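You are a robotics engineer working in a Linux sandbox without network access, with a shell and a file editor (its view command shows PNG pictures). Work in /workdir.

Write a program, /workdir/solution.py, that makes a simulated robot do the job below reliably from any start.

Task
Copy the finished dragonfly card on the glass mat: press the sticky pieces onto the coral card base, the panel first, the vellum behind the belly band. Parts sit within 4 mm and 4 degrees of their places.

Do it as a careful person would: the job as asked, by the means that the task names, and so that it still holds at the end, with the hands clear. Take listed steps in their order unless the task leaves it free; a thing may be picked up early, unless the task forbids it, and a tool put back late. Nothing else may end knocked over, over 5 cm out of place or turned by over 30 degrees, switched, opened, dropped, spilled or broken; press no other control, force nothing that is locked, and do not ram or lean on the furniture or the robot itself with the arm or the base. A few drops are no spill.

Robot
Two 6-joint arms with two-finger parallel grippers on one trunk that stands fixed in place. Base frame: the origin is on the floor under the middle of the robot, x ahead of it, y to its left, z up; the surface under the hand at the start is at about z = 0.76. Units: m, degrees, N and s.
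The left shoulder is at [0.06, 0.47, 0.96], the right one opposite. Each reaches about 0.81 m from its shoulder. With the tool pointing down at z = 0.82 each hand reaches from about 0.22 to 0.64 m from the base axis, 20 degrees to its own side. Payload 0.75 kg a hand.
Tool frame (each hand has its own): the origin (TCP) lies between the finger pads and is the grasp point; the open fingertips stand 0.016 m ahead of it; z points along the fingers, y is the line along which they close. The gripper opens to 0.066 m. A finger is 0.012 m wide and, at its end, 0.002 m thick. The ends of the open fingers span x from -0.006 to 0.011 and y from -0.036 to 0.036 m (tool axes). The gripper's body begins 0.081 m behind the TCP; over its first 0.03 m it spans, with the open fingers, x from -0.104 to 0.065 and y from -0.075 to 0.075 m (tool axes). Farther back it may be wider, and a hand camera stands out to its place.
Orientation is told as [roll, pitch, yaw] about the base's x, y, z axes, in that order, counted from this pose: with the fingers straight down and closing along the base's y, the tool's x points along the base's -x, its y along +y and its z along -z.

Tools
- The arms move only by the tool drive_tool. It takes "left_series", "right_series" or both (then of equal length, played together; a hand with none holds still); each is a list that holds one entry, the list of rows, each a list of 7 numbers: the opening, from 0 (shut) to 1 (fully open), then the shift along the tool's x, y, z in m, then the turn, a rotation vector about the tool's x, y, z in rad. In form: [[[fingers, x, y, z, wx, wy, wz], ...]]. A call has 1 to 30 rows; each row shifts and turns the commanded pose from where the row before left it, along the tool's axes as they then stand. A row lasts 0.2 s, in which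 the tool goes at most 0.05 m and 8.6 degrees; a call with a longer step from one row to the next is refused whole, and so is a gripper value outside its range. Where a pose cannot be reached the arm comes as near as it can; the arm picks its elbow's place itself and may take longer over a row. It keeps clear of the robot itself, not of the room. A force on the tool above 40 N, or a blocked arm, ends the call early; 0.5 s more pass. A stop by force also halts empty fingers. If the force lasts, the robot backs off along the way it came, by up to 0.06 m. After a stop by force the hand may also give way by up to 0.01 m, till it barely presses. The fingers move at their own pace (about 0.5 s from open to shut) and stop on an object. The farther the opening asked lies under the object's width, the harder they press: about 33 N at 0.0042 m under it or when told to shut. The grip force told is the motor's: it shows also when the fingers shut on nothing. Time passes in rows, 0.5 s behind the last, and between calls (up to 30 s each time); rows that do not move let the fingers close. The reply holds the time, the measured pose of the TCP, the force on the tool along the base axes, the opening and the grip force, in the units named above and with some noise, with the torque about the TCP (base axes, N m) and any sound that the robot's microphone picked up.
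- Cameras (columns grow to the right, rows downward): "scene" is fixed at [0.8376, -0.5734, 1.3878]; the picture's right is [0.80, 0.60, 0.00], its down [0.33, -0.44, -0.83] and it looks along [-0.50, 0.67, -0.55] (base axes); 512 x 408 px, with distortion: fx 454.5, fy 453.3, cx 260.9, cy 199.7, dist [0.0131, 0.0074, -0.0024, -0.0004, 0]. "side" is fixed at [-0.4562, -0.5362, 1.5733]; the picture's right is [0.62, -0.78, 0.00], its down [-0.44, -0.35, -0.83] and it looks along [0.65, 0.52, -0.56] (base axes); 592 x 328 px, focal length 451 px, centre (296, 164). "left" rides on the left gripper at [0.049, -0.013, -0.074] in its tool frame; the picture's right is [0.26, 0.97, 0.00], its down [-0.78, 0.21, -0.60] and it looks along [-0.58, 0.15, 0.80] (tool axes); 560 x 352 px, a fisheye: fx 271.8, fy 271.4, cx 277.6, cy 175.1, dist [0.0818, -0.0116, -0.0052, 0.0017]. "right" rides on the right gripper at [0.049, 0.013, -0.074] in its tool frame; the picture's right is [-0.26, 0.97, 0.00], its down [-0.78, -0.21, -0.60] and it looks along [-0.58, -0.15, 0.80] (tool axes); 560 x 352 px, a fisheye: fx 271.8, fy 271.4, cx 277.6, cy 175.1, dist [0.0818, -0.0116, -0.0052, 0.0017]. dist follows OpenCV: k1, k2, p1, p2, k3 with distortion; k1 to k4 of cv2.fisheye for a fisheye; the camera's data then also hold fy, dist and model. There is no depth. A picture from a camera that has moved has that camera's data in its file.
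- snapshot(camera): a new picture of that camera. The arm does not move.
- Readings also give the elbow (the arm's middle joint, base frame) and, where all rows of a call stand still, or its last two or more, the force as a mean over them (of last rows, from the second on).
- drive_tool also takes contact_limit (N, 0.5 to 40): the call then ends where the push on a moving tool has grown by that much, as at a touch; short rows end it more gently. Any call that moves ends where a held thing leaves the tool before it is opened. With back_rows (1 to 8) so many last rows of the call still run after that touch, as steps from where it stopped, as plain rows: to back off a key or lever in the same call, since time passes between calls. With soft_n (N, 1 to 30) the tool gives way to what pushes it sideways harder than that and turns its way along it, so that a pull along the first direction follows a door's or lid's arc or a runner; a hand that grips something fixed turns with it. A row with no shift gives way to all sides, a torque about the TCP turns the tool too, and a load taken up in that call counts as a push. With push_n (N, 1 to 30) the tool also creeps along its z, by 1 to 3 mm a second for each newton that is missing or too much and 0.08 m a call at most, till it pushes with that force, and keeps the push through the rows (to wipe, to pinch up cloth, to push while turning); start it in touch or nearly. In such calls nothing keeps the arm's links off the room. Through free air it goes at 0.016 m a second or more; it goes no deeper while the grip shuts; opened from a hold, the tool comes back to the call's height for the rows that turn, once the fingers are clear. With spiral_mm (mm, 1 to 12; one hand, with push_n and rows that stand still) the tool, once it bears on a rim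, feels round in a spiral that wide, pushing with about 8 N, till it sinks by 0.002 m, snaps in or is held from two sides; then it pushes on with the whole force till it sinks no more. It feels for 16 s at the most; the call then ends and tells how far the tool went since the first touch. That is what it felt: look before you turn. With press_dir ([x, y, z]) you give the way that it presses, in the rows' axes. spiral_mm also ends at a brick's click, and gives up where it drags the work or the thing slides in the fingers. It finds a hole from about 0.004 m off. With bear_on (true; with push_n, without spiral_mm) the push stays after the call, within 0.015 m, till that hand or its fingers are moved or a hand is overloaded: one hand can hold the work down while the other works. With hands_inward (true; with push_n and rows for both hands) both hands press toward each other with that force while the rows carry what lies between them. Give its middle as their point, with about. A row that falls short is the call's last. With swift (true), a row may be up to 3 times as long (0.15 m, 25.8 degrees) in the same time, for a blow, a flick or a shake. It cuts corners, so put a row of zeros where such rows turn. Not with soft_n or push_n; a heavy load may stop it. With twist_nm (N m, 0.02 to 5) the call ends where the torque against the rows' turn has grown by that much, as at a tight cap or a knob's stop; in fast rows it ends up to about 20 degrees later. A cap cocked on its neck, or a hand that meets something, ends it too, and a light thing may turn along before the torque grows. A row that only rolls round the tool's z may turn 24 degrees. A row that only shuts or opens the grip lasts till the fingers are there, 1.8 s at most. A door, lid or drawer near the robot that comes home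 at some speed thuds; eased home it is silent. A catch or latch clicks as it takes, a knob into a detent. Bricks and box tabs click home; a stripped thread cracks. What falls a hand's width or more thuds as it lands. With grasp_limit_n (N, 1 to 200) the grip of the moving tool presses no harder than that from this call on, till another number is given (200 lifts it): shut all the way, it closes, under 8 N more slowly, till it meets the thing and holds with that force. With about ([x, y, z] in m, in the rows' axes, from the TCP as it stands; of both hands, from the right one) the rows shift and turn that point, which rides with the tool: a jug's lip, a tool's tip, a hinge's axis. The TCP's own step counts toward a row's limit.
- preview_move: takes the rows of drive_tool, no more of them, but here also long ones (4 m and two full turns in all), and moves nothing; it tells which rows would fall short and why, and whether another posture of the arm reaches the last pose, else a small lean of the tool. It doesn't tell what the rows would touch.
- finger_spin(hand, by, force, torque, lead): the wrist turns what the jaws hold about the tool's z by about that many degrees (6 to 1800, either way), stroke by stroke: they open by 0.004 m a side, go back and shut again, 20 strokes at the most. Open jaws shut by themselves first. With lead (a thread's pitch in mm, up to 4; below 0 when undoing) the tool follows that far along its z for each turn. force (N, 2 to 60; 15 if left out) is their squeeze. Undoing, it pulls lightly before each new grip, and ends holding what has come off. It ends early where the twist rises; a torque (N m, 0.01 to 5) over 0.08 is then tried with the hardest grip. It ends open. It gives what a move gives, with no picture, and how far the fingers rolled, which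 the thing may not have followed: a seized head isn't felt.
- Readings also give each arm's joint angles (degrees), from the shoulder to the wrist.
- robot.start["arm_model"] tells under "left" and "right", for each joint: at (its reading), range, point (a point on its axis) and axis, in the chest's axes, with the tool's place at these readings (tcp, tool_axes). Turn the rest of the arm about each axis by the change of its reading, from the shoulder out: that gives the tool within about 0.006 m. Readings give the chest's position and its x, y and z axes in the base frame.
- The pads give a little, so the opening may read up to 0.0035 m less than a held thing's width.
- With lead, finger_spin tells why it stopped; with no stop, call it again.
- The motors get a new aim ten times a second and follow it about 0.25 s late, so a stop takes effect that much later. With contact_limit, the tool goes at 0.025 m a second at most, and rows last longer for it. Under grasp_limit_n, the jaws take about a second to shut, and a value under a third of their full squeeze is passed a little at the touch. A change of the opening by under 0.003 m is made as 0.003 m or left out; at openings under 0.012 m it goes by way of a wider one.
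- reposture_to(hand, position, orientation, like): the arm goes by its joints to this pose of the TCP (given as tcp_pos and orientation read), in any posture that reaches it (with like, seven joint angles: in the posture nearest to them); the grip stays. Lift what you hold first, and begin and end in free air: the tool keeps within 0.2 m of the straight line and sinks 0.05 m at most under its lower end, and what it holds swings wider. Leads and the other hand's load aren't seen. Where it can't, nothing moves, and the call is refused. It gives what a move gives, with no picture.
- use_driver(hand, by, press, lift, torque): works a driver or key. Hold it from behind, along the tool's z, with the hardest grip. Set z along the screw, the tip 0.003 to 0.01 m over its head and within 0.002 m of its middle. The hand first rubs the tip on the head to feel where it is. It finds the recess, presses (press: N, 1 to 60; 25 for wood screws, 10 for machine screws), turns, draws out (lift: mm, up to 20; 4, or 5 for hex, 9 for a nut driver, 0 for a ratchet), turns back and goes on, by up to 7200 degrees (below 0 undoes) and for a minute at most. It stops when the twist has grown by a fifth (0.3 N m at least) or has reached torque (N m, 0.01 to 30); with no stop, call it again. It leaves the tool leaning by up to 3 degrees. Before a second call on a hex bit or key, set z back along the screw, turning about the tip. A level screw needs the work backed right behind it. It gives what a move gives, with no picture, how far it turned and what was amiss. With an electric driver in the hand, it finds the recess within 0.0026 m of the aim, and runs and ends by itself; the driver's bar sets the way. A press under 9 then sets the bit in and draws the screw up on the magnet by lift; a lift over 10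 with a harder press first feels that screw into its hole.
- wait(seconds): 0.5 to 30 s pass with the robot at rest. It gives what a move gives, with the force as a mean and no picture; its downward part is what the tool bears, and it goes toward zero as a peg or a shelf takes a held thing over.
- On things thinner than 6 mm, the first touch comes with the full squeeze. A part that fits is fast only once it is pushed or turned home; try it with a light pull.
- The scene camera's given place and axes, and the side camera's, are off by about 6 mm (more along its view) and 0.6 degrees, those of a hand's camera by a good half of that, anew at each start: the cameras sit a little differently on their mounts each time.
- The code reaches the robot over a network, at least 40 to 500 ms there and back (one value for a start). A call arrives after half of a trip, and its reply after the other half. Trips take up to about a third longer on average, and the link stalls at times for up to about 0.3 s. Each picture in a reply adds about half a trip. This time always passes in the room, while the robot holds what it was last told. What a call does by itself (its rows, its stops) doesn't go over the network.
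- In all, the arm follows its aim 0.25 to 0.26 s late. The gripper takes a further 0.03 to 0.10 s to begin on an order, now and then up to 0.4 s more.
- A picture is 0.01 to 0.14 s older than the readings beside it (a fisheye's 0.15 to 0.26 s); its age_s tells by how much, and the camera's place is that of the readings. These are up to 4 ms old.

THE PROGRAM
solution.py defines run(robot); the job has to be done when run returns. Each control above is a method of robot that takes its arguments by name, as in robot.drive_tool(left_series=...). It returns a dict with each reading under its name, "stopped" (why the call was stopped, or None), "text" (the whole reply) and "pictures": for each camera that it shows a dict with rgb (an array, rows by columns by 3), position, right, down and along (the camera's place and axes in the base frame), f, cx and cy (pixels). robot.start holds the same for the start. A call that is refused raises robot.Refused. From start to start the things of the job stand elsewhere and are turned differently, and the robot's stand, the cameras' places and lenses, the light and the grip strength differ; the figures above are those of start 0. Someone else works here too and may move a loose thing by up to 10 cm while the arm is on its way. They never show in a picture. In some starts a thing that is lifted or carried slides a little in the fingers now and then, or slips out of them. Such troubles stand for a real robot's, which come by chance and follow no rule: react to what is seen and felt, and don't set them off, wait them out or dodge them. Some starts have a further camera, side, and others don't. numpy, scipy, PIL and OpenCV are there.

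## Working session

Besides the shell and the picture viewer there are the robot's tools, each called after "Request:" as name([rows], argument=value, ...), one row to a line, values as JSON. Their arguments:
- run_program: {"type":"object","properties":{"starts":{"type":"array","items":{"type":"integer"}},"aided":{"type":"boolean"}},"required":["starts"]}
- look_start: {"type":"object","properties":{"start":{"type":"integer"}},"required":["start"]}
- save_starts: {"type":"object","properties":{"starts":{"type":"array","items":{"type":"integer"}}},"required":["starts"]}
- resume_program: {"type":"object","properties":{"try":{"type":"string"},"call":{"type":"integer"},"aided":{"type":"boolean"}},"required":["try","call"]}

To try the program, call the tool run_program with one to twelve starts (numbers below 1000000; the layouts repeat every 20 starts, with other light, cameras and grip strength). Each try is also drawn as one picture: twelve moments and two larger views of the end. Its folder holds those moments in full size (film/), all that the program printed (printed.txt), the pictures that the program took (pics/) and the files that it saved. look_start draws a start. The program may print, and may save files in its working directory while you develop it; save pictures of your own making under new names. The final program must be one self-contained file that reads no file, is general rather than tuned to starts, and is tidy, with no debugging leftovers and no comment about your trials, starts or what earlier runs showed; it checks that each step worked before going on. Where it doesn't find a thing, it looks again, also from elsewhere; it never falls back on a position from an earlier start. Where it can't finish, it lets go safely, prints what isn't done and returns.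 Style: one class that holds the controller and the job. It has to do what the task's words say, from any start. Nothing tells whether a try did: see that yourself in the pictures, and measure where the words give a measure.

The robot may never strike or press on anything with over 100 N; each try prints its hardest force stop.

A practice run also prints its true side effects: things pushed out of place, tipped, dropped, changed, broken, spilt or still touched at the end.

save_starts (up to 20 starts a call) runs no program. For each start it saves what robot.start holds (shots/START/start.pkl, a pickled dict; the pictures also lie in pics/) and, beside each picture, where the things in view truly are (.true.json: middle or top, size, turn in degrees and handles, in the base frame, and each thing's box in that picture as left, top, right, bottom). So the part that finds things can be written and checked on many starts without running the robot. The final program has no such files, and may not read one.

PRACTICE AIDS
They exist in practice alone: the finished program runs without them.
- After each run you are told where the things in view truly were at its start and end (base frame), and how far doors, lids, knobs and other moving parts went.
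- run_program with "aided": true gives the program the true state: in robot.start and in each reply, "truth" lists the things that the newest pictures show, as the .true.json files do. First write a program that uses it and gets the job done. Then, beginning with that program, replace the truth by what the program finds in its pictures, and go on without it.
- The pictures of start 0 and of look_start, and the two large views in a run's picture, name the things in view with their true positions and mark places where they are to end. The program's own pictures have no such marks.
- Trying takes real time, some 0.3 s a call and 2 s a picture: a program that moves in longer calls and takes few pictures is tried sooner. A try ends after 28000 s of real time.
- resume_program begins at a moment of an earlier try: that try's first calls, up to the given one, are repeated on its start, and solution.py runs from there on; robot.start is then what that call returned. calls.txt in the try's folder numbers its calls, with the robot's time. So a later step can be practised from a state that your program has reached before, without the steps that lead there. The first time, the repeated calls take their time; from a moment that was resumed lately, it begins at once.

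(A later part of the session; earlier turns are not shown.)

```bash
cd /workdir && sed -n 720,1116p job.py
```

```text
    def lost(self, name):
        thing = self.things[name]
        return self.now[thing.holder + '_gripper_width'] < max(thing.width - 3 * MM, 0.5 * MM)

    def lookouts(self, hand, y):
        """Views from above, beginning at this place across the table, each with the spot that it looks at."""
        side = 1 if hand == 'left' else -1
        for x, aside in ((0.39, 0), (0.39, 0.1), (0.39, -0.1), (0.45, 0.03), (0.33, -0.03), (0.39, 0.2), (0.39, -0.2)):
            spot = x, side * np.clip(side * y + aside, -0.12, 0.5)
            self.cross(hand, level(spot[0], spot[1] + side * 0.03, LOOKOUT) @ leaning(hand))
            yield self.without(self.snap(hand), *self.held()), spot

    def survey(self, hand, name, y, height, *apart):
        """Find one of the big flat things anew."""
        for view, spot in self.lookouts(hand, y):
            if self.discover(self.without(view, *apart), name, [level(*spot, height)], (0.18, 0.12), 35 * DEG,
                             spread(10, 0.1, 0.05, 3)):
                if self.arms[hand].aligned:
                    return
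                self.cross(hand, shift(z=45 * MM) @ self.where(name) @ leaning(hand))
                if self.align_camera(self.snap(hand)):
                    return self.survey(hand, name, self.where(name)[1, 3], height, *apart)
        raise RuntimeError(f'the {name} is not to be seen')

    def find_card(self):
        self.survey('right', 'card', self.where('card')[1, 3], CARD_TOP)

    def find_board(self):
        self.survey('right', 'board', self.where('card')[1, 3] - 0.24, BOARD_TOP)

    def see_card(self, view, reach=6):
        """The card has a little play on its platform, so it is fitted anew in each view of it."""
        view = self.without(view, *self.held())
        self.loosen('card', spread(0.7, 0, 0, 0.2))
        if self.fit(view, self.things['card'], reach):
            return True
        self.loosen('card', spread(4, 0, 0, 1))
        return self.fit(view, self.things['card'], 20, 0.8, whole=True)

    def see(self, view, name):
        """Fit a part that lies where it is expected, or near by."""
        thing = self.things[name]
        view = self.without(view, *thing.overlaps)
        span, swing, tilt = {'right': (0.01, 10, 0.5), 'left': (0.045, 20, 2), None: (0.03, 40, 2)}[thing.holder]
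        self.loosen(name, spread(1.5, 0.3, 0.2, 1.5))
        return (self.fit(view, thing, thing.reach, self.fair_share(thing), whole=not thing.holder)
                or self.discover(view, name, [self.where(name)], (span, span), swing * DEG, spread(2, 0.7 * tilt, tilt, 3)))

    def look_at(self, name):
        """Look at a topper from close by, and at the card too if it lies there."""
        thing = self.things[name]
        self.cross('right', shift(z=35 * MM) @ levelled(thing.pose) @ turn(z=step_of(thing.grip)[5] / 2) @ leaning('right'))
        self.open_wide('right')
        view = self.snap('right')
        if self.over_card(name) and not self.see_card(view):
            on_card = inv(self.where('card')) @ thing.pose
            self.find_card()
            self.put(name, self.where('card') @ on_card, spread(2, 1, 1, 2))
            raise InterruptedError('the card was not where it had been')
        return self.see(view, name)

    def look_at_seat(self, name):
        self.put(name, self.where('board') @ self.things[name].seat, spread(1.5, 0.3, 0.1, 1.5))
        return self.look_at(name)

    def find_topper(self, name):
        """Look where it was left, then on its post wherever the board now stands, then all over the table."""
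        thing = self.things[name]
        if thing.taken_at is None:
            if self.look_at_seat(name):
                return
            self.find_board()
            if self.look_at_seat(name):
                return
        elif not thing.astray and self.look_at(name):
            return
        thing.astray, last_seen = True, thing.pose[:2, 3]
        self.open_wide('right')
        for view, spot in self.lookouts('right', last_seen[1]):
            if (self.spot(view, name, last_seen, (0.05, 0.025), 35 * DEG)
                    or self.spot(view, name, spot, (0.12, 0.14), np.pi / 2 if len(thing.corners) == 4 else np.pi)):
                self.loosen(name, spread(2, 4, 15, 2))
                if self.look_at(name):
                    return
        raise RuntimeError(f'the {name} is not to be seen')

    def spot(self, view, name, middle, span, swing):
        """Search for a fallen topper, which may lie high, on the card or on a post, or low."""
        planes = [level(*middle, height + self.things[name].thickness) for height in (POST_TOP, BOARD_TOP - 2 * MM)]
        return self.discover(view, name, planes, span, swing, spread(3, 6, 6, 4))

    # ---------------------------------------------------------------- the panel

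    @staticmethod
    def under_edge(panel, raised, pitch, opening, depth, hinge=PANEL_WIDTH):
        """The left hand with its lower finger under the panel's left edge, which is raised about a hinge line."""
        edge = panel @ shift(x=hinge * (1 - np.cos(raised)) - PANEL_WIDTH / 2, z=hinge * np.sin(raised) - PANEL_THICKNESS)
        return edge @ turn(z=-90 * DEG) @ turn(x=-90 * DEG - pitch) @ shift(-PAD_MIDDLE, -opening / 2, depth)

    @staticmethod
    def tipped(panel, raised, hinge=PANEL_WIDTH):
        line = shift(x=hinge - PANEL_WIDTH / 2, z=-PANEL_THICKNESS)
        return panel @ line @ turn(y=raised) @ inv(line)

    def see_panel(self, reach):
        view = self.snap('left')
        if not self.fit(view, self.things['panel'], reach):
            raise InterruptedError('the panel was not where it had been')
        if reach > 9:
            self.see_card(self.without(view, 'panel'), reach)
        return self.where('panel')

    def pick_panel(self):
        """Slip a finger under the edge that juts out from its board, tip the panel up and pinch it."""
        opening, depth, hinge = 24 * MM, 10 * MM, PANEL_WIDTH - PANEL_OVERHANG
        self.open_wide('left')
        self.survey('left', 'panel', self.where('card')[1, 3] + 0.21, PANEL_TOP, 'card')
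        self.line('left', self.where('panel') @ shift(0.06, 0, 0.14) @ leaning('left'))
        panel = self.see_panel(13)
        self.glide('left', self.inverse('left', shift(0, 0.02, 0.07) @ self.under_edge(panel, 0, 40 * DEG, opening, depth)))
        panel = self.see_panel(9)
        self.set_grip('left', opening)
        self.line('left', self.under_edge(panel, 0, PANEL_TILT, opening - 10 * MM, -12 * MM))
        panel = self.see_panel(6)
        self.settle('left', self.under_edge(panel, 0, PANEL_TILT, opening - 6 * MM, -8 * MM))
        self.settle('left', self.under_edge(panel, 0, PANEL_TILT, opening - 4 * MM, depth))
        self.trace('left', [self.under_edge(panel, part * 18 * DEG, PANEL_TILT, opening, depth, hinge) for part in eased(9)])
        self.pinch_panel(self.under_edge(panel, PANEL_TILT, PANEL_TILT, PANEL_THICKNESS, depth, hinge),
                         self.tipped(panel, PANEL_TILT, hinge), 30 * MM)
        self.things['panel'].taken_at = self.stance('left')[0]

    def pinch_panel(self, pinch, panel, height):
        if self.set_grip('left', 0, 5) < 1 * MM:
            raise InterruptedError('the fingers missed the panel')
        self.put('panel', inv(pinch) @ panel, spread(3, 0.5, 1, 2), 'left')
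        self.line('left', shift(z=height) @ pinch, 6 * MM)
        self.set_grip('left', 0, 15)

    def watch_panel(self):
        """See panel and card with the right hand's camera, which waits beside the card."""
        view = self.snap('right')
        return self.see(view, 'panel') and self.see_card(self.without(view, 'panel'), 4)

    def tilted_over_card(self, height):
        """The left hand with the panel's right edge so high over its place, allowing for its slide on the way down."""
        goal = self.tipped(self.place_of('panel') @ self.allowance, PANEL_TILT)
        return shift(z=height) @ goal @ inv(self.things['panel'].pose)

    def aim_panel(self):
        """Bring the panel close over its place, as the right hand's camera sees it."""
        panel = self.things['panel']
        self.line('right', self.where('card') @ shift(0.09, 0, 0.14) @ leaning('right', 52 * DEG))
        if not self.see_card(self.without(self.snap('right'), 'panel'), 9):
            self.line('left', shift(z=panel.taken_at[2, 3] - self.stance('left')[0][2, 3]) @ self.stance('left')[0])
            self.line('left', panel.taken_at)
            self.find_card()
            raise InterruptedError('the card was not where it had been')
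        self.line('left', self.tilted_over_card(max(8 * MM, gap(self.tilted_over_card(0), self.stance('left')[0])[2])))
        self.line('left', self.tilted_over_card(8 * MM))
        for _ in range(2):
            seen = self.watch_panel()
            self.settle('left', self.tilted_over_card(5 * MM))
        if not seen:
            raise InterruptedError('panel and card were not seen together')

    def lay_panel(self, within=None):
        """Set its right edge on the card and let it down on the lower finger; take it up again if it sits amiss."""
        opening, pitch = 20 * MM, 50 * DEG
        self.alight('left', self.tilted_over_card(0))
        aim, finger = self.place_of('panel') @ self.allowance, carry(inv(self.things['panel'].pose), [PAD_MIDDLE, 0, 0])
        flat, depth = aim @ shift(y=finger[1]), finger[0] + PANEL_WIDTH / 2
        low = np.arcsin((depth * np.sin(pitch) + 2 * MM) / PANEL_WIDTH)
        way = [self.under_edge(flat, PANEL_TILT + (low - PANEL_TILT) * part, PANEL_TILT + (pitch - PANEL_TILT) * part,
                               opening, depth) for part in np.r_[0, eased(16)]]
        self.set_grip('left', opening)
        self.put('panel', self.tipped(aim, low), spread(2, 0.5, 0.4, 2))
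        self.trace('left', way)
        if within and not (self.watch_panel() and self.in_place('panel', within)):
            self.allowance = self.allowance @ pose_of(0.7 * step_of(inv(self.laid_flat('panel')) @ self.place_of('panel')))
            self.trace('left', way[::-1])
            self.pinch_panel(self.under_edge(flat, PANEL_TILT, PANEL_TILT, PANEL_THICKNESS, depth),
                             self.tipped(aim, PANEL_TILT), 8 * MM)
            return
        self.set_grip('right', 0, GRIP_FORCE)
        self.touch(levelled(self.where('panel') @ shift(x=52 * MM)), 35 * DEG)
        with self.bearing_down('right', 2):
            self.line('left', shift(y=depth + 6 * MM) @ self.stance('left')[0], 2 * MM)
        self.put('panel', self.place_of('panel'), spread(2, 0.1, 0.05, 2))
        self.park('left')

    def attach_panel(self, within):
        """Do the next thing that the panel needs; true once it is pressed on and seen in its place."""
        if not self.things['panel'].holder:
            if self.over_card('panel') and self.look_at('panel'):
                if not self.in_place('panel', TOLERANCE):
                    raise RuntimeError('the panel has stuck beside its place')
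                self.press('panel')
                return self.look_at('panel') and self.in_place('panel', TOLERANCE)
            self.pick_panel()
        self.aim_panel()
        self.lay_panel(within - 0.5)
        return False

    # ---------------------------------------------------------------- the toppers

    def raised(self, name, pose, height, slant):
        """A hand's pose raised by so much; with a limp strip it goes aslant, so that the free end stays put."""
        along = levelled(self.where(name))[:3, 0] * (self.things[name].droop > 0)
        return shift(*-slant * height * along) @ shift(z=height) @ pose

    def pick(self, name):
        """Take a topper by two edges, leaning the hand so that it also suits the topper's place."""
        thing = self.things[name]
        on_card = self.over_card(name)
        on_post = not on_card and thing.pose[2, 3] - thing.thickness > POST_TOP - 2 * MM
        liked = 30 * DEG if on_post or on_card else 14 * DEG

        def grip_at(lean, depth=0.0):
            grip = thing.pose @ thing.grip
            half_level = grip @ pose_of(step_of(inv(grip) @ levelled(grip)) / 2)
            return shift(z=-depth) @ half_level @ leaning('right', lean)

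        def strain(lean):
            goals = [grip_at(lean), self.place_of(name) @ inv(thing.pose) @ grip_at(lean)]
            tilt = sum(norm(gap(self.nearest('right', goal), goal)[3:]) for goal in goals)
            scrape = sum(max(0, POST_TOP + 12 * MM - carry(goal, HOUSING)[:, 2].min()) for goal in goals)
            return tilt + abs(lean - liked) / 10 + scrape * DEG / MM

        lean = min(np.radians([14, 18, 22, 26, 30, 33, 36]), key=strain)
        self.set_grip('right', thing.width + (16 if on_post else 10) * MM)
        self.line('right', grip_at(lean, -12 * MM), 8 * MM)
        if not self.fit(self.snap('right'), thing):
            thing.astray = True
            raise InterruptedError(f'the {name} was not where it had been')
        self.alight('right', grip_at(lean, thing.depth if on_post else thing.thickness + 0.5 * MM), stalls=2 + 2 * on_post)
        if not (on_post or on_card):
            self.bear_down('right', 1)
        if abs(self.set_grip('right', 0, GRIP_FORCE) - thing.width) > 2.5 * MM:
            raise InterruptedError(f'the fingers missed the {name}')
        # The jaws centre and square what they take, so only the rest of the hand's miss is kept.
        miss = step_of(inv(thing.pose @ thing.grip) @ self.stance('right')[0] @ inv(leaning('right', lean)))
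        thing.taken_at, thing.astray = self.stance('right')[0], False
        self.put(name, inv(thing.grip @ pose_of(miss * [1, 0, 1, 1, 1, 0]) @ leaning('right', lean)),
                 spread(1, 0.5, 0.5, 1.5), 'right')
        self.set_grip('right', 0, HOLD_FORCE)
        if thing.droop:
            # The glue lets go of the post only to a slow peel.
            self.trace('right', [self.raised(name, thing.taken_at, z, 0.35) for z in np.linspace(0, 12 * MM, 36)])
        self.line('right', self.raised(name, thing.taken_at, 22 * MM + thing.droop + thing.depth / 2, 0.35), 3 * MM)
        if self.lost(name):
            raise InterruptedError(f'the {name} did not come along')

    def release_pose(self, name):
        """The hand over a held topper's place, with topper and fingertips just clear of the card."""
        thing, place = self.things[name], self.place_of(name)
        pose = self.nearest('right', place @ inv(thing.pose))
        pose = shift(*gap(pose @ thing.pose, place)[:2]) @ pose
        tips = carry(pose, np.outer([-1, 1], [0, thing.width / 2 + 5 * MM, 0]))
        lowest = min(tips[:, 2].min() - 0.7 * MM, carry(pose @ thing.pose, thing.points)[:, 2].min() - thing.thickness)
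        return shift(z=place[2, 3] - thing.thickness + 0.8 * MM - lowest) @ pose

    def hover(self, name, height, slant, pace):
        """Bring a held topper over its place and check on the card."""
        self.line('right', self.raised(name, self.release_pose(name), height, slant), pace)
        view = self.snap('right')
        if not self.see_card(view):
            self.find_card()
            raise InterruptedError('the card was not where it had been')
        return view

    def lay(self, name, within):
        """Look how the topper sits in the fingers, bring it down and let go, unless it has landed amiss."""
        thing = self.things[name]
        self.see(self.hover(name, 22 * MM + thing.droop, 0.65, 12 * MM), name)
        if thing.droop:
            # Its glue takes at the first touch, so the aim is settled before the hanging end comes down.
            self.hover(name, thing.droop, 0.3, 4 * MM)
            self.settle('right', self.raised(name, self.release_pose(name), thing.droop, 0.3))
            self.line('right', self.raised(name, self.release_pose(name), 3 * MM, 0.3), 3 * MM)
            self.settle('right', self.raised(name, self.release_pose(name), 2 * MM, 0))
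        else:
            self.see(self.hover(name, 9 * MM, 0, 4 * MM), name)
            self.alight('right', self.release_pose(name))
            if not self.in_place(name, within - 0.5):
                return self.rise('right', 15 * MM, 2 * MM)
        self.put(name, self.laid_flat(name), spread(1.5, 0.3, 0.5, 1.5))
        self.set_grip('right', thing.width + 8 * MM, HOLD_FORCE)
        self.rise('right', 15 * MM)

    def touch(self, spot, lean=30 * DEG):
        goal = spot @ leaning('right', lean)
        if self.stance('right')[0][2, 3] < goal[2, 3] + 6 * MM:
            self.rise('right', 10 * MM)
        self.line('right', shift(z=12 * MM) @ goal)
        self.alight('right', shift(z=1 * MM) @ goal)

    def press(self, name):
        """Press with the shut fingertips, which must come to bear at the height of the part's top."""
        self.set_grip('right', 0, GRIP_FORCE)
        for spot in self.things[name].spots:
            spot = self.laid_flat(name) @ spot
            self.touch(spot)
            with self.bearing_down('right', PRESS_FORCE):
                self.now = self.robot.wait(seconds=1.5)
                sunk = spot[2, 3] - self.stance('right')[0][2, 3]
            if sunk > 3.5 * MM:
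                raise InterruptedError(f'the fingertips did not bear on the {name}')

    def attach_topper(self, name, within):
        """Do the next thing that this topper needs; true once it is pressed on and seen in its place."""
        thing = self.things[name]
        if not thing.holder:
            self.find_topper(name)
            if self.in_place(name, TOLERANCE if thing.droop else within):
                self.press(name)
                return self.look_at(name) and self.in_place(name, TOLERANCE if thing.droop else LOOSEST)
            self.pick(name)
        self.lay(name, within)
        return False

    # ---------------------------------------------------------------- the job

    def park(self, hand):
        side = 1 if hand == 'left' else -1
        self.line(hand, shift(0, side * 0.02, 0.08) @ self.stance(hand)[0])
        self.glide(hand, self.inverse(hand, level(0.38, self.where('card')[1, 3] + 0.04 + side * 0.24, PARKED) @ leaning(hand)))

    def recover(self):
        """After a step that went wrong: note what has left the fingers, and draw empty hands back."""
        for name in self.held():
            thing = self.things[name]
            if self.lost(name):
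                pose = levelled(self.where(name))
                self.put(name, shift(z=CARD_TOP + thing.thickness - pose[2, 3]) @ pose, spread(3, 5, 2, 3))
                thing.astray = True
        busy = [self.things[name].holder for name in self.held()]
        if 'right' not in busy:
            self.set_grip('right', self.now['right_gripper_width'] + 8 * MM, HOLD_FORCE)
            self.rise('right', 25 * MM)
        if 'left' not in busy and self.stance('left')[0][2, 3] < LOOKOUT - 0.05:
            self.set_grip('left', 20 * MM)
            self.line('left', shift(y=25 * MM) @ self.stance('left')[0], 2 * MM)
            self.park('left')

    def attach(self, name):
        troubled = False
        for attempt in range(TRIES):
            within = min(TIGHTEST + 0.25 * max(0, attempt - 1), LOOSEST)
            try:
                if troubled:
                    self.recover()
                troubled = False
                if self.attach_panel(within) if name == 'panel' else self.attach_topper(name, within):
                    return
            except InterruptedError as trouble:
                print(f'Working on the {name}: {trouble}.')
                troubled = True
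        raise RuntimeError(f'the {name} could not be brought to its place')

    def give_up(self):
        """Set down what is held, the panel on the card and a topper where it was taken, and let go."""
        self.recover()
        if self.things['panel'].holder:
            self.line('left', self.tilted_over_card(8 * MM))
            self.lay_panel()
        for name in self.held():
            thing = self.things[name]
            above = shift(z=25 * MM + thing.droop) @ thing.taken_at
            self.rise('right', gap(self.stance('right')[0], above)[2])
            self.line('right', above)
            self.line('right', thing.taken_at, 3 * MM)
            self.put(name, self.where(name), spread(3, 3, 2, 3))
            self.recover()

    def work(self):
        to_do = list(PARTS)
        try:
            self.reposture('left', level(0.38, 0.3, PARKED) @ leaning('left'))
            self.reposture('right', level(0.39, -0.03, LOOKOUT) @ leaning('right'))
            self.find_card()
            while to_do:
                if to_do[0] == 'vellum':
                    self.find_board()
                self.attach(to_do[0])
                to_do.pop(0)
            print('The card is finished.')
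        except (RuntimeError, InterruptedError, self.robot.Refused) as trouble:
            print(f'Stopped: {trouble}. Not done: {", ".join(to_do)}.')
            with suppress(InterruptedError, self.robot.Refused):
                self.give_up()
        with suppress(InterruptedError, self.robot.Refused):
            self.park('right')


def run(robot):
    CardMaker(robot).work()
```

```bash
cd /workdir && cat spy.py drop.py mk.sh summ.py notes_of.py; ls runs | tail -5; ls runs/058*; nproc
```

```text
# ======== development wrapper ========
import pickle, copy, traceback, glob, sys, time
T0=time.time(); LIMIT=50*60
np.set_printoptions(precision=2, suppress=True, linewidth=200)
TN={'card':'coral card base','board':'topper board','panel':'embossed coral panel','vellum':'vellum strip','band':'pearled belly band','label':'sentiment label','butterfly':'die-cut butterfly','small dragonfly':'small dragonfly','large dragonfly':'large dragonfly'}
def show(T): return np.r_[T[:3,3]*1e3,Rotation.from_matrix(T[:3,:3]).as_euler('xyz',degrees=True)]
def mmdeg(g): return np.r_[g[:3]/MM,g[3:]/DEG]
def fmt(v,p=1): return '['+' '.join(f'{x:.{p}f}' for x in v)+']'
def overlay(m,view,things,k=1.5):
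    im=cv2.resize(view.lens['rgb'],None,fx=k,fy=k,interpolation=cv2.INTER_CUBIC)
    for t in things:
        t=m.things[t] if isinstance(t,str) else t
        for u in m.project(view,carry(inv(m.camera(view))@m.seen_at(view,t),t.points)):
            cv2.circle(im,tuple(int(round(v*k+(k-1)/2)) for v in u),1,(0,255,0),-1)
    return im
def state(m): return dict(arms=copy.deepcopy({h:{k:v for k,v in vars(a).items() if k in('aim','grip','slack','slack_doubt','offsets','mount','aligned')} for h,a in m.arms.items()}),
    things=copy.deepcopy({n:{k:v for k,v in vars(t).items() if k not in('points','tangents','normals','corners','spots','seat','grip','place','name','width','depth','droop','thickness','colour','colours','reach','overlaps','sides')} for n,t in m.things.items()}),doubt=m.doubt.astype(np.float64))
class Spy:
    def __init__(s,robot): s.r=robot; s.start=robot.start; s.Refused=robot.Refused; s.log=[('start',{},robot.start,None)]; s.m=None; s.truth={}; s.notes=[]; s.note(robot.start)
    def note(s,r):
        for t in r.get('truth') or []:
            o=s.truth.get(t['name']); s.truth[t['name']]=t
            if o and t['name'] in('topper board','card platform','panel board') and norm(np.subtract(o['centre'],t['centre']))>.004: s.say('TRUTH MOVED',t['name'],o['centre'],o['yaw'],t['centre'],t['yaw'],loud=True)
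    def say(s,*a,loud=False):
        line=f'{len(s.log)-1} '+' '.join(str(x) for x in a); s.notes.append(line)
        if loud: print(line)
    def tr(s,n):
        t=s.truth.get(TN[n]); return t and f"T{t['centre']} {t['yaw']} t{t['tilt']}"
    def __getattr__(s,n):
        def call(**kw):
            if time.time()-T0>LIMIT: raise TimeoutError('real time')
            r=getattr(s.r,n)(**kw)
            st=state(s.m) if s.m else None
            if st and n!='snapshot' and len(s.log)%1: st['doubt']=None
            s.log.append((n,kw,r,st)); s.note(r)
            if r.get('stopped'): s.say('STOPPED',r['stopped'])
            return r
        return call
    def dump(s):
        pickle.dump(s.log,open('log.pkl','wb')); open('notes.txt','w').write('\n'.join(s.notes)+'\n')
class Dev(CardMaker):
    keep=True
    def say(m,*a,**k): m.robot.say(*a,**k)
    def support(m,edges,whole):
        view,thing=m.cur,edges.thing
        m.last=CardMaker.support(edges,whole); m.shot=overlay(m,view,[thing]) if m.keep else None; m.lastpose=m.seen_at(view,thing); return m.last
    def fit(m,view,thing,*a,**k):
        m.cur=view; m.last=-1; m.lastpose=m.seen_at(view,thing); m.shot=view.lens['rgb']; before=m.seen_at(view,thing); ok=super().fit(view,thing,*a,**k); n=thing.name
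        if not ok and len(a)>1 and a[1]==.85: return ok
        m.say('  fit',view.hand[0],n,'ok' if ok else 'FAIL','%.2f'%m.last,fmt(show(m.lastpose)),'d',fmt(mmdeg(step_of(inv(before)@m.lastpose))),m.robot.tr(n) if n in TN else '')
        if m.keep: cv2.imwrite('o%03d_%s%s.jpg'%(len(m.robot.log)-1,n[:5].strip(),'' if ok else '_FAIL'),m.shot[...,::-1])
        return ok
    def alight(m,h,goal,**k):
        i=len(m.robot.log); super().alight(h,goal,**k); m.say('  alight',len(m.robot.log)-i,fmt(mmdeg(gap(goal,m.stance(h)[0]))))
    def in_place(m,n,within):
        ok=super().in_place(n,within); m.say(' in_place',n,ok,fmt(mmdeg(step_of(inv(m.place_of(n))@m.where(n))))); return ok
    def set_grip(m,h,o,*a,**k):
        w=super().set_grip(h,o,*a,**k); m.say('  grip',h[0],'%.1f'%(o/MM),'->',w,m.now[h+'_grasp_force']); return w
    @contextmanager
    def bearing_down(m,h,F):
        T=m.stance(h)[0]
        with super().bearing_down(h,F):
            yield
            m.say('  bear',F,fmt(mmdeg(gap(T,m.stance(h)[0]))),'z %.1f'%((m.stance(h)[0][2,3]-m.where('card')[2,3])/MM),m.now.get(h+'_mean force'))
    def recover(m):
        m.say('RECOVER'); super().recover()
for _n in ('attach','peel','pick','lay','press','find_topper','survey','pick_panel','aim_panel','lay_panel','give_up','park'):
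    def _w(n):
        def f(m,*a,**k): m.say(n,*[x for x in a if isinstance(x,str)],'t=%.0f'%m.now['time_s']); return getattr(CardMaker,n)(m,*a,**k)
        return f
    if hasattr(CardMaker,_n): setattr(Dev,_n,_w(_n))
def load(run):
    d=sorted(glob.glob(f'/workdir/runs/{run}*'))[0]; L=pickle.load(open(d+'/log.pkl','rb'))
    spy=Spy(SimpleNamespace(start=L[0][2],Refused=KeyError)); m=Dev(spy); m.keep=False; spy.m=m; return L,m
def restore(m,L,i,j=None):
    m.now=[r for n,k,r,s in L[:i+1] if 'left_tcp_pos' in r][-1]; st=copy.deepcopy(L[i if j is None else j][3])
    for h,a in m.arms.items(): vars(a).update(st['arms'][h])
    for n,t in st['things'].items(): vars(m.things[n]).update({k:v for k,v in t.items() if k!='colour'})
    m.doubt=st['doubt']
    if L[i][0]=='snapshot' and L[i][1]['camera'] in HANDS:
        h=L[i][1]['camera']; return m.make_view(h,L[i][2]['pictures'][h])
def snaps(L): return [i for i,l in enumerate(L) if l[0]=='snapshot']
def resume(robot,run,i):
    L,m=load(run); spy=Spy(robot); spy.m=m; m.robot=spy; m.keep=True; restore(m,L,i+1 if i+1<len(L) else i); spy.log=L[:i+1]
    for h,a in m.arms.items(): a.aim,a.grip=L[i][3]['arms'][h]['aim'],L[i][3]['arms'][h]['grip']
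    for l in L[:i+1]: spy.note(l[2])
    if 'left_tcp_pos' in robot.start: m.now=robot.start
    else: m.now=[r for n,k,r,s in L[:i+1] if 'left_tcp_pos' in r][-1]
    return spy,m
def verdict(spy):
    c=spy.truth.get(TN['card']); out=[]
    if not c: return ''
    C=shift(*c['centre'])@turn(z=c['yaw']*DEG)
    for n in PARTS:
        t=spy.truth.get(TN[n])
        if t: d=carry(inv(C),np.array(t['centre']))[:2]/MM-PARTS[n]['place'][:2]; out.append(f"{n[:5]}({d[0]:.0f},{d[1]:.0f},{t['yaw']-c['yaw']:.0f})")
    return ' '.join(out)
_print=print
def run(robot):
    global print
    spy=Spy(robot); m=Dev(spy); spy.m=m
    def print(*a): 'TRUTH' in str(a) or spy.notes.append(f'{len(spy.log)-1} PRINT '+' '.join(map(str,a))); _print(len(spy.log)-1,*a)
    try: m.work()
    except TimeoutError: _print('CUT OFF BY MY TIME GUARD')
    finally: spy.dump(); _print(len(spy.log),'calls',m.now['time_s'],'s',verdict(spy))


class Drop(Dev):
    def slip(m,name,h,f):
        m.say('INJECT',name,'%.2f'%f,fmt(show(m.where(name))))
        m.set_grip(h,m.things[name].width+6*MM,HOLD_FORCE); m.set_grip(h,0,HOLD_FORCE)
        m.say('FELL',name,'%.2f'%f,m.robot.tr(name),loud=True)
        raise InterruptedError('injected')
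    def part_way(m,h,goal,f,pace):
        start=m.stance(h)[0]; g=gap(start,goal)*f
        m.line(h,frame(rotation(g[3:])@start[:3,:3],start[:3,3]+g[:3]),pace)
    def hover(m,name,height,slant,pace):
        if m.plan.get(name) and pace>8*MM:
            f=m.plan[name].pop(0)
            m.part_way('right',m.raised(name,m.release_pose(name),height,slant),f,pace); m.slip(name,'right',f)
        return super().hover(name,height,slant,pace)
    def aim_panel(m):
        if m.plan.get('panel'):
            f=m.plan['panel'].pop(0)
            if f<1:
                m.part_way('left',m.tilted_over_card(max(8*MM,gap(m.tilted_over_card(0),m.stance('left')[0])[2])),f,15*MM)
            else: super().aim_panel()
            m.slip('panel','left',f)
        super().aim_panel()
    def attach(m,name):
        if name==STOP: raise RuntimeError('test over')
        super().attach(name)
def run(robot):
    global print
    spy=Spy(robot); m=Drop(spy); spy.m=m
    m.plan=plan(np.random.default_rng(int(abs(robot.start['right_tcp_pos'][0]*1e4*7+robot.start['left_tcp_pos'][1]*1e4))))
    def print(*a):
        if 'TRUTH' not in str(a) and 'FELL' not in str(a): spy.notes.append(f'{len(spy.log)-1} PRINT '+' '.join(map(str,a)))
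        if 'injected' not in str(a): _print(len(spy.log)-1,*[str(x).replace('Working on the ','').replace('stopped in row','row').replace('; the commanded pose is now the measured one','')[:100] for x in a])
    try: m.work()
    except TimeoutError: _print('CUT OFF BY MY TIME GUARD')
    finally: spy.dump(); _print(len(spy.log),'calls',verdict(spy))
#!/bin/bash
# mk.sh addon 'extra python'
cat job.py spy.py $1 > solution.py; echo "$2" >> solution.py; python -c "import solution"
import sys,glob,re,collections
for d in sorted(sum((glob.glob(f'/workdir/runs/{a}*') for a in sys.argv[1:]),[])):
    try: N=open(d+'/notes.txt').read().split('\n')
    except: continue
    picks=collections.Counter(re.search(r'pick (.*) t=',l).group(1)[:5] for l in N if re.search(r'\d pick .* t=',l))
    lays=collections.Counter(re.search(r'lay[ _](.*) t=',l).group(1)[:5] for l in N if re.search(r'\d lay[ _].* t=',l))
    pr=collections.Counter(re.search(r'press (.*) t=',l).group(1)[:5] for l in N if re.search(r'\d press .* t=',l))
    fails=[' '.join(l.split()[:1]+l.split()[3:4]+[l.split('FAIL')[1].split()[0]]) for l in N if 'FAIL' in l]
    print(d.split('/')[-1],'picks',{k:v for k,v in picks.items() if v>1},'lays',{k:v for k,v in lays.items() if v>1},'press',{k:v for k,v in pr.items() if v>1},'| '+'; '.join(fails))
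import sys,re
run=sys.argv[1]; a,b=int(sys.argv[2]),int(sys.argv[3])
last=None
for l in open(f'runs/{run}/notes.txt'):
    i=int(l.split()[0])
    if not a<=i<=b: continue
    if re.search(r'FAIL 0\.[0-4]|RECOVER|find_topper|in_place|injected|fit r card ok|grip r [1-9]|alight|INJECT|lay ',l): continue
    l=re.sub(r' d \[.*?\]','',l).replace('Working on the ','').replace(' dragonfly','').replace('  ',' ').replace('fit r ','')
    print(l.rstrip()[:130])
058_start58
058_start59
058_start61
058_start62
058_start63
runs/058_start3:
calls.txt
film
film.png
log.pkl
notes.txt
o004_card.jpg
o006_finge.jpg
o008_card.jpg
o010_panel.jpg
o012_finge.jpg
o014_panel.jpg
o016_card.jpg
o016_panel.jpg
o019_panel.jpg
o022_panel.jpg
o035_card.jpg
o038_card.jpg
o038_panel.jpg
o043_card.jpg
o043_panel.jpg
o053_card.jpg
o053_panel.jpg
o070_card.jpg
o070_panel.jpg
o110_card.jpg
o110_panel.jpg
o112_board.jpg
o114_vellu.jpg
o117_vellu.jpg
o133_card.jpg
o133_vellu_FAIL.jpg
o135_card.jpg
o150_card.jpg
o150_vellu.jpg
o210_card.jpg
o210_vellu.jpg
o212_band.jpg
o215_band.jpg
o227_band.jpg
o227_card.jpg
o229_band.jpg
o229_card.jpg
o241_band.jpg
o241_card.jpg
o275_band.jpg
o275_card.jpg
o277_large.jpg
o280_large.jpg
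o292_card.jpg
o292_large.jpg
o294_card.jpg
o294_large.jpg
o304_card.jpg
o304_large.jpg
o306_card.jpg
o306_large.jpg
o314_card.jpg
o314_large.jpg
o331_card.jpg
o331_large.jpg
o333_label.jpg
o336_label.jpg
o350_label.jpg
o352_label.jpg
o355_label.jpg
o374_label.jpg
o376_label.jpg
o379_label.jpg
o390_card.jpg
o390_label.jpg
o392_card.jpg
o392_label.jpg
o405_card.jpg
o405_label.jpg
o422_card.jpg
o422_label.jpg
o424_small.jpg
o424_small_FAIL.jpg
o427_small.jpg
o436_card.jpg
o436_small.jpg
o438_card.jpg
o438_small.jpg
o452_card.jpg
o452_small.jpg
o468_card.jpg
o468_small.jpg
o470_butte.jpg
o470_butte_FAIL.jpg
o473_butte.jpg
o488_butte.jpg
o488_card.jpg
o490_butte.jpg
o490_card.jpg
o502_butte.jpg
o502_card.jpg
pics
printed.txt
solution.py

runs/058_start49:
calls.txt
film
film.png
log.pkl
notes.txt
o004_card.jpg
o006_finge.jpg
o008_card.jpg
o010_panel.jpg
o012_finge.jpg
o014_panel.jpg
o016_card.jpg
o016_panel.jpg
o019_panel.jpg
o022_panel.jpg
o036_card.jpg
o039_card.jpg
o039_panel.jpg
o046_card.jpg
o046_panel.jpg
o059_card.jpg
o059_panel.jpg
o065_card.jpg
o068_card.jpg
o068_panel.jpg
o071_card.jpg
o071_panel.jpg
o078_card.jpg
o078_panel.jpg
o095_card.jpg
o095_panel.jpg
o128_card.jpg
o128_panel.jpg
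o130_board.jpg
o132_vellu.jpg
o135_vellu.jpg
o149_card.jpg
o149_vellu.jpg
o151_card.jpg
o166_card.jpg
o166_vellu.jpg
o213_card.jpg
o213_vellu.jpg
o215_band.jpg
o218_band.jpg
o230_band.jpg
o230_card.jpg
o232_band.jpg
o232_card.jpg
o242_band.jpg
o242_card.jpg
o278_band.jpg
o278_card.jpg
o280_large.jpg
o283_large.jpg
o295_card.jpg
o295_large.jpg
o297_card.jpg
o297_large.jpg
o310_card.jpg
o310_large.jpg
o326_card.jpg
o326_large.jpg
o328_label.jpg
o331_label.jpg
o348_label.jpg
o350_label.jpg
o353_label.jpg
o366_card.jpg
o366_label.jpg
o368_card.jpg
o368_label.jpg
o379_card.jpg
o379_label.jpg
o396_card.jpg
o396_label.jpg
o398_small.jpg
o401_small.jpg
pics
printed.txt
solution.py

runs/058_start50:
calls.txt
film
film.png
log.pkl
notes.txt
o004_card.jpg
o006_finge.jpg
o008_card.jpg
o010_panel.jpg
o012_finge.jpg
o014_panel.jpg
o016_card.jpg
o016_panel.jpg
o019_panel.jpg
o022_panel.jpg
o035_card.jpg
o038_card.jpg
o038_panel.jpg
o041_card.jpg
o041_panel.jpg
o047_card.jpg
o047_panel.jpg
o064_card.jpg
o064_panel.jpg
o101_card.jpg
o101_panel.jpg
o103_board.jpg
o105_vellu.jpg
o108_vellu.jpg
o123_card.jpg
o123_vellu.jpg
o125_card.jpg
o138_card.jpg
o138_vellu.jpg
o193_card.jpg
o193_vellu.jpg
o195_band.jpg
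o198_band.jpg
o209_band.jpg
o209_card.jpg
o211_band.jpg
o211_card.jpg
o225_band.jpg
o225_card.jpg
o262_band.jpg
o262_card.jpg
o264_large.jpg
o267_large.jpg
o281_card.jpg
o281_large.jpg
o283_card.jpg
o283_large.jpg
o293_card.jpg
o293_large.jpg
o295_card.jpg
o295_large.jpg
o309_card.jpg
o309_large.jpg
o322_card.jpg
o322_large.jpg
o324_label.jpg
o327_label.jpg
o343_label.jpg
o345_label.jpg
o348_label.jpg
o361_card.jpg
o361_label.jpg
o363_card.jpg
o363_label.jpg
o377_card.jpg
o377_label.jpg
o393_card.jpg
o393_label.jpg
o395_small.jpg
o398_small.jpg
o409_card.jpg
o409_small.jpg
o411_card.jpg
o411_small.jpg
o423_card.jpg
o423_small.jpg
o440_card.jpg
o440_small.jpg
o442_butte.jpg
o445_butte.jpg
o458_butte.jpg
o458_card.jpg
o460_butte.jpg
o460_card.jpg
o469_butte.jpg
o469_card.jpg
o471_butte.jpg
o471_card.jpg
o481_butte.jpg
o481_card.jpg
o498_butte.jpg
o498_card.jpg
pics
printed.txt
solution.py

runs/058_start54:
calls.txt
film
film.png
log.pkl
notes.txt
o004_card.jpg
o006_finge.jpg
o008_card.jpg
o010_panel.jpg
o012_finge.jpg
o014_panel.jpg
o016_card.jpg
o016_panel.jpg
o019_panel.jpg
o022_panel.jpg
o033_card.jpg
o036_card.jpg
o036_panel.jpg
o043_card.jpg
o043_panel.jpg
o050_card_FAIL.jpg
o050_panel.jpg
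o056_card.jpg
o059_card.jpg
o059_panel.jpg
o066_card.jpg
o066_panel.jpg
o076_card.jpg
o076_panel.jpg
o082_card.jpg
o085_card.jpg
o085_panel.jpg
o087_card.jpg
o087_panel.jpg
o094_card.jpg
o094_panel.jpg
o114_card.jpg
o114_panel.jpg
o150_card.jpg
o150_panel.jpg
o152_board.jpg
o154_vellu.jpg
o157_vellu.jpg
o173_card.jpg
o173_vellu.jpg
o175_card.jpg
o186_card.jpg
o186_vellu.jpg
o247_card.jpg
o247_vellu.jpg
o249_band.jpg
o252_band.jpg
o264_band.jpg
o264_card.jpg
o266_band.jpg
o266_card.jpg
o279_band.jpg
o279_card.jpg
o318_band.jpg
o318_card.jpg
o320_large.jpg
o323_large.jpg
o334_card.jpg
o334_large.jpg
o336_card.jpg
o336_large.jpg
o348_card.jpg
o348_large.jpg
o365_card.jpg
o365_large.jpg
o367_label.jpg
o370_label.jpg
o387_label.jpg
o389_label.jpg
o392_label.jpg
o401_card.jpg
o401_label.jpg
o403_card.jpg
o403_label.jpg
o417_card.jpg
o417_label.jpg
o430_card.jpg
o430_label.jpg
o432_small.jpg
o435_small.jpg
o445_card.jpg
o445_small.jpg
o447_card.jpg
o447_small.jpg
o462_card.jpg
o462_small.jpg
o480_card.jpg
o480_small.jpg
o482_butte.jpg
o485_butte.jpg
o499_butte.jpg
o499_card.jpg
o501_butte.jpg
o501_card.jpg
o515_butte.jpg
o515_card.jpg
o532_butte.jpg
o532_card.jpg
pics
printed.txt
solution.py

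runs/058_start55:
calls.txt
film
film.png
log.pkl
notes.txt
o004_card.jpg
o006_finge.jpg
o008_card.jpg
o010_panel.jpg
o012_finge.jpg
o014_panel.jpg
o016_card.jpg
o016_panel.jpg
o019_panel.jpg
o022_panel.jpg
o032_card.jpg
o035_card.jpg
o035_panel.jpg
o037_card.jpg
o037_panel.jpg
o046_card.jpg
o046_panel.jpg
o052_card.jpg
o055_card.jpg
o055_panel.jpg
o059_card.jpg
o059_panel.jpg
o064_card.jpg
o064_panel.jpg
o085_card.jpg
o085_panel.jpg
o119_card.jpg
o119_panel.jpg
o121_board.jpg
o123_vellu.jpg
o126_vellu.jpg
o141_card.jpg
o141_vellu.jpg
o143_card.jpg
o158_card.jpg
o158_vellu.jpg
o213_card.jpg
o213_vellu.jpg
o215_band.jpg
o218_band.jpg
o227_band.jpg
o227_card.jpg
o229_band.jpg
o229_card.jpg
o240_band.jpg
o240_card.jpg
o281_band.jpg
o281_card.jpg
o283_large.jpg
o286_large.jpg
o300_card.jpg
o300_large.jpg
o302_card.jpg
o302_large.jpg
o315_card.jpg
o315_large.jpg
o332_card.jpg
o332_large.jpg
o334_label.jpg
o337_label.jpg
o354_label.jpg
o356_label.jpg
o359_label.jpg
o377_card.jpg
o377_label.jpg
o379_card.jpg
o379_label.jpg
o392_card.jpg
o392_label.jpg
o409_card.jpg
o409_label.jpg
o411_small.jpg
o414_small.jpg
o425_card.jpg
o425_small.jpg
o427_card.jpg
o427_small.jpg
o436_card.jpg
o436_small.jpg
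o452_card.jpg
o452_small.jpg
o454_butte.jpg
o457_butte.jpg
o470_butte.jpg
o470_card.jpg
o472_butte.jpg
o472_card.jpg
o484_butte.jpg
o484_card.jpg
o498_butte.jpg
o498_card.jpg
pics
printed.txt
solution.py

runs/058_start56:
calls.txt
film
film.png
log.pkl
notes.txt
o004_card.jpg
o006_finge.jpg
o008_card.jpg
o010_panel.jpg
o012_finge.jpg
o014_panel.jpg
o016_card.jpg
o016_panel.jpg
o019_panel.jpg
o022_panel.jpg
o033_card.jpg
o036_card.jpg
o036_panel.jpg
o043_card.jpg
o043_panel.jpg
o053_card.jpg
o053_panel.jpg
o059_card.jpg
o062_card.jpg
o062_panel.jpg
o069_card.jpg
o069_panel.jpg
o079_card.jpg
o079_panel.jpg
o100_card.jpg
o100_panel.jpg
o139_card.jpg
o139_panel.jpg
o141_board.jpg
o143_vellu.jpg
o143_vellu_FAIL.jpg
o146_vellu.jpg
o161_card.jpg
o161_vellu.jpg
o163_card.jpg
o172_card.jpg
o172_vellu.jpg
o234_card.jpg
o234_vellu.jpg
o236_band.jpg
o239_band.jpg
o251_band.jpg
o251_card.jpg
o253_band.jpg
o253_card.jpg
o263_band.jpg
o263_card.jpg
o302_band.jpg
o302_card.jpg
o304_large.jpg
o307_large.jpg
o318_card.jpg
o318_large.jpg
o320_card.jpg
o320_large.jpg
o333_card.jpg
o333_large.jpg
o351_card.jpg
o351_large.jpg
o353_label.jpg
o356_label.jpg
o375_label.jpg
o377_label.jpg
o380_label.jpg
o394_card.jpg
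o394_label.jpg
o396_card.jpg
o396_label.jpg
o404_card.jpg
o404_label.jpg
o421_card.jpg
o421_label.jpg
o423_small.jpg
o426_small.jpg
o437_card.jpg
o437_small.jpg
o439_card.jpg
o439_small.jpg
o453_card.jpg
o453_small.jpg
o469_card.jpg
o469_small.jpg
o471_butte.jpg
o471_butte_FAIL.jpg
o474_butte.jpg
o486_butte.jpg
o486_card.jpg
o488_butte.jpg
o488_card.jpg
o502_butte.jpg
o502_card.jpg
o520_butte.jpg
o520_card.jpg
pics
printed.txt
solution.py

runs/058_start57:
calls.txt
film
film.png
log.pkl
notes.txt
o004_card.jpg
o006_finge.jpg
o008_card.jpg
o010_panel.jpg
o012_finge.jpg
o014_panel.jpg
o016_card.jpg
o016_panel.jpg
o019_panel.jpg
o022_panel.jpg
o036_card.jpg
o039_card.jpg
o039_panel.jpg
o043_card.jpg
o043_panel.jpg
o056_card.jpg
o056_panel.jpg
o074_card.jpg
o074_panel.jpg
o101_card.jpg
o101_panel.jpg
o137_card.jpg
o137_panel.jpg
o139_board.jpg
o141_vellu.jpg
o144_vellu.jpg
o159_card.jpg
o159_vellu.jpg
o161_card.jpg
o174_card.jpg
o174_vellu.jpg
o225_card.jpg
o225_vellu.jpg
o227_band.jpg
o230_band.jpg
o243_band.jpg
o243_card.jpg
o245_band.jpg
o245_card.jpg
o258_band.jpg
o258_card.jpg
o288_band.jpg
o288_card.jpg
o290_large.jpg
o293_large.jpg
o305_card.jpg
o305_large.jpg
o307_card.jpg
o307_large.jpg
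o316_card.jpg
o316_large.jpg
o334_card.jpg
o334_large.jpg
o336_label.jpg
o339_label.jpg
o358_label.jpg
o361_label.jpg
o364_label.jpg
o377_card.jpg
o377_label.jpg
o379_card.jpg
o379_label.jpg
o392_card.jpg
o392_label.jpg
o411_card.jpg
o411_label.jpg
o423_card.jpg
o423_label.jpg
o425_small.jpg
o428_small.jpg
o443_card.jpg
o443_small.jpg
o445_card.jpg
o445_small.jpg
o457_card.jpg
o457_small.jpg
o472_card.jpg
o472_small.jpg
o474_butte.jpg
o477_butte.jpg
o493_card_FAIL.jpg
o495_card.jpg
o497_butte_FAIL.jpg
o497_card.jpg
o499_butte.jpg
o499_card.jpg
o510_butte.jpg
o510_card.jpg
o527_butte.jpg
o527_card.jpg
pics
printed.txt
solution.py

runs/058_start58:
calls.txt
film
film.png
log.pkl
notes.txt
o004_card.jpg
o006_finge.jpg
o008_card.jpg
o010_panel.jpg
o012_finge.jpg
o014_panel.jpg
o016_card.jpg
o016_panel.jpg
o019_panel.jpg
o022_panel.jpg
o034_card.jpg
o037_card.jpg
o037_panel.jpg
o041_card.jpg
o041_panel.jpg
o051_card.jpg
o051_panel.jpg
o070_card.jpg
o070_panel.jpg
o108_card.jpg
o108_panel.jpg
o110_board.jpg
o112_vellu.jpg
o115_vellu.jpg
o129_card.jpg
o129_vellu.jpg
o131_card.jpg
o139_card.jpg
o139_vellu.jpg
o197_card.jpg
o197_vellu.jpg
o199_band.jpg
o202_band.jpg
o214_band.jpg
o214_card.jpg
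o216_band.jpg
o216_card.jpg
o226_band.jpg
o226_card.jpg
o259_band.jpg
o259_card.jpg
o261_large.jpg
o264_large.jpg
o277_card.jpg
o277_large.jpg
o279_card.jpg
o279_large.jpg
o292_card.jpg
o292_large.jpg
o306_card.jpg
o306_large.jpg
o308_label.jpg
o311_label.jpg
o326_label.jpg
o328_label.jpg
o328_label_FAIL.jpg
o331_label_FAIL.jpg
o336_label.jpg
o338_label.jpg
o341_label_FAIL.jpg
o346_label.jpg
o348_label.jpg
o348_label_FAIL.jpg
o351_label_FAIL.jpg
o356_label.jpg
o358_label.jpg
o358_label_FAIL.jpg
o361_label_FAIL.jpg
o366_label.jpg
o368_label.jpg
o371_label.jpg
o387_label.jpg
o389_label.jpg
o389_label_FAIL.jpg
o392_label.jpg
o407_card.jpg
o407_label.jpg
o409_card.jpg
o409_label.jpg
o429_card.jpg
o429_label.jpg
o432_label.jpg
pics
printed.txt
solution.py

runs/058_start59:
calls.txt
film
film.png
log.pkl
notes.txt
o004_card.jpg
o006_finge.jpg
o008_card.jpg
o010_panel.jpg
o012_finge.jpg
o014_panel.jpg
o016_card.jpg
o016_panel.jpg
o019_panel.jpg
o022_panel.jpg
o031_card.jpg
o034_card.jpg
o034_panel.jpg
o036_card.jpg
o036_panel.jpg
o046_card.jpg
o046_panel.jpg
o066_card.jpg
o066_panel.jpg
o102_card.jpg
o102_panel.jpg
o104_board.jpg
o106_vellu.jpg
o109_vellu.jpg
o122_card.jpg
o122_vellu.jpg
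o124_card.jpg
o136_card.jpg
o136_vellu.jpg
o193_card.jpg
o193_vellu.jpg
o195_band.jpg
o198_band.jpg
o209_band.jpg
o209_card.jpg
o211_band.jpg
o211_card.jpg
o225_band.jpg
o225_card.jpg
o257_band.jpg
o257_card.jpg
o259_large.jpg
o262_large.jpg
o276_card.jpg
o276_large.jpg
o276_large_FAIL.jpg
o278_card.jpg
o278_large.jpg
o290_card.jpg
o290_large.jpg
o303_card.jpg
o303_large.jpg
o305_label.jpg
o308_label.jpg
o324_label.jpg
o326_label.jpg
o329_label.jpg
o342_card.jpg
o342_label.jpg
o344_card.jpg
o344_label.jpg
o354_card.jpg
o354_label.jpg
o356_card.jpg
o356_label.jpg
o368_card.jpg
o368_label.jpg
o384_card.jpg
o384_label.jpg
o386_small.jpg
o389_small.jpg
o399_card.jpg
o399_small.jpg
o401_card.jpg
o401_small.jpg
o412_card.jpg
o412_small.jpg
o430_card.jpg
o430_small.jpg
o432_butte.jpg
o435_butte.jpg
o450_butte.jpg
o450_card.jpg
o452_butte.jpg
o452_card.jpg
o464_butte.jpg
o464_card.jpg
o476_butte.jpg
o476_card.jpg
pics
printed.txt
solution.py

runs/058_start61:
calls.txt
film
film.png
log.pkl
notes.txt
o004_card.jpg
o006_finge.jpg
o008_card.jpg
o010_panel.jpg
o012_finge.jpg
o014_panel.jpg
o016_card.jpg
o016_panel.jpg
o019_panel.jpg
o022_panel.jpg
o031_card.jpg
o034_card.jpg
o034_panel.jpg
o035_card.jpg
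o035_panel.jpg
o045_card.jpg
o045_panel.jpg
o063_card.jpg
o063_panel.jpg
o107_card.jpg
o107_panel.jpg
o109_board.jpg
o111_vellu.jpg
o114_vellu.jpg
o128_card.jpg
o128_vellu.jpg
o130_card.jpg
o140_card.jpg
o140_vellu.jpg
o195_card.jpg
o195_vellu.jpg
o197_band.jpg
o200_band.jpg
o212_band.jpg
o212_card.jpg
o214_band.jpg
o214_card.jpg
o226_band.jpg
o226_card.jpg
o264_band.jpg
o264_card.jpg
o266_large.jpg
o269_large.jpg
o281_card.jpg
o281_large.jpg
o283_card.jpg
o283_large.jpg
o298_card.jpg
o298_large.jpg
o313_card.jpg
o313_large.jpg
o315_label.jpg
o318_label.jpg
o334_label.jpg
o336_label.jpg
o339_label.jpg
o353_card.jpg
o353_label.jpg
o355_card.jpg
o355_label.jpg
o366_card.jpg
o366_label.jpg
o379_card.jpg
o379_label.jpg
o381_small.jpg
o384_small.jpg
o392_card.jpg
o392_small.jpg
o394_card.jpg
o394_small.jpg
o403_card.jpg
o403_small.jpg
o419_card.jpg
o419_small.jpg
o421_butte.jpg
o424_butte.jpg
o437_butte.jpg
o437_butte_FAIL.jpg
o437_card.jpg
o439_butte.jpg
o439_card.jpg
o450_butte.jpg
o450_card.jpg
o452_butte.jpg
o452_card.jpg
o466_butte.jpg
o466_card.jpg
o485_butte.jpg
o485_card.jpg
pics
printed.txt
solution.py

runs/058_start62:
calls.txt
film
film.png
log.pkl
notes.txt
o004_card.jpg
o006_finge.jpg
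o008_card.jpg
o010_panel.jpg
o012_finge.jpg
o014_panel.jpg
o016_card.jpg
o016_panel.jpg
o019_panel.jpg
o022_panel.jpg
o033_card.jpg
o036_card.jpg
o036_panel.jpg
o038_card.jpg
o038_panel.jpg
o045_card.jpg
o045_panel.jpg
o051_card.jpg
o054_card.jpg
o054_panel.jpg
o056_card.jpg
o056_panel.jpg
o065_card.jpg
o065_panel.jpg
o071_card.jpg
o074_card.jpg
o074_panel.jpg
o079_card.jpg
o079_panel.jpg
o085_card.jpg
o085_panel.jpg
o102_card.jpg
o102_panel.jpg
o138_card.jpg
o138_panel.jpg
o140_board.jpg
o142_vellu.jpg
o145_vellu.jpg
o162_card.jpg
o162_vellu.jpg
o164_card.jpg
o178_card.jpg
o178_vellu.jpg
o242_card.jpg
o242_vellu.jpg
o244_band.jpg
o247_band.jpg
o258_band.jpg
o258_card.jpg
o260_band.jpg
o260_card.jpg
o273_band.jpg
o273_card.jpg
o312_band.jpg
o312_card.jpg
o314_large.jpg
o317_large.jpg
o329_card.jpg
o329_large.jpg
o331_card.jpg
o331_large.jpg
o343_card.jpg
o343_large.jpg
o357_card.jpg
o357_large.jpg
o359_label.jpg
o362_label.jpg
o380_label.jpg
o382_label.jpg
o385_label.jpg
o397_card.jpg
o397_label.jpg
o399_card.jpg
o399_label.jpg
o411_card.jpg
o411_label.jpg
o426_card.jpg
o426_label.jpg
o428_small.jpg
o431_small.jpg
o443_card.jpg
o443_small.jpg
o445_card.jpg
o445_small.jpg
o457_card.jpg
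o457_small.jpg
o473_card.jpg
o473_small.jpg
o475_butte.jpg
o478_butte.jpg
o494_butte.jpg
o494_butte_FAIL.jpg
o496_butte.jpg
o499_butte.jpg
o514_butte.jpg
o514_butte_FAIL.jpg
o516_butte.jpg
o516_butte_FAIL.jpg
o519_butte.jpg
o533_butte.jpg
o533_butte_FAIL.jpg
o533_card.jpg
o535_butte.jpg
o535_card.jpg
o548_butte.jpg
o548_card.jpg
o564_butte.jpg
o564_card.jpg
pics
printed.txt
solution.py

runs/058_start63:
calls.txt
film
film.png
log.pkl
notes.txt
o004_card.jpg
o006_finge.jpg
o008_card.jpg
o010_panel.jpg
o012_finge.jpg
o014_panel.jpg
o016_card.jpg
o016_panel.jpg
o019_panel.jpg
o022_panel.jpg
o036_card.jpg
o039_card_FAIL.jpg
o039_panel.jpg
o042_card.jpg
o042_panel.jpg
o049_card.jpg
o049_panel.jpg
o067_card.jpg
o067_panel.jpg
o101_card.jpg
o101_panel.jpg
o103_board.jpg
o105_vellu.jpg
o108_vellu.jpg
o121_card.jpg
o121_vellu.jpg
o123_card.jpg
o138_card.jpg
o138_vellu.jpg
o203_card.jpg
o203_vellu.jpg
o205_band.jpg
o208_band.jpg
o217_band.jpg
o217_card.jpg
o219_band.jpg
o219_card.jpg
o229_band.jpg
o229_card.jpg
o271_band.jpg
o271_card.jpg
o273_large.jpg
o276_large.jpg
o287_card.jpg
o287_large.jpg
o289_card.jpg
o289_large.jpg
o302_card.jpg
o302_large.jpg
o318_card.jpg
o318_large.jpg
o320_label.jpg
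o323_label.jpg
o341_label.jpg
o343_label.jpg
o346_label.jpg
o363_card.jpg
o363_label.jpg
o365_card.jpg
o365_label.jpg
o377_card.jpg
o377_label.jpg
o395_card.jpg
o395_label.jpg
o397_small.jpg
o400_small.jpg
o409_card.jpg
o409_small.jpg
o411_card.jpg
o411_small.jpg
o421_card.jpg
o421_small.jpg
o436_card.jpg
o436_small.jpg
o438_butte.jpg
o441_butte.jpg
o455_butte.jpg
o455_card.jpg
o457_butte.jpg
o457_card.jpg
o466_butte.jpg
o466_card.jpg
o468_butte.jpg
o468_card.jpg
o475_butte.jpg
o475_card.jpg
o477_butte.jpg
o477_card.jpg
o487_butte.jpg
o487_card.jpg
o501_butte.jpg
o501_card.jpg
pics
printed.txt
solution.py
2
```

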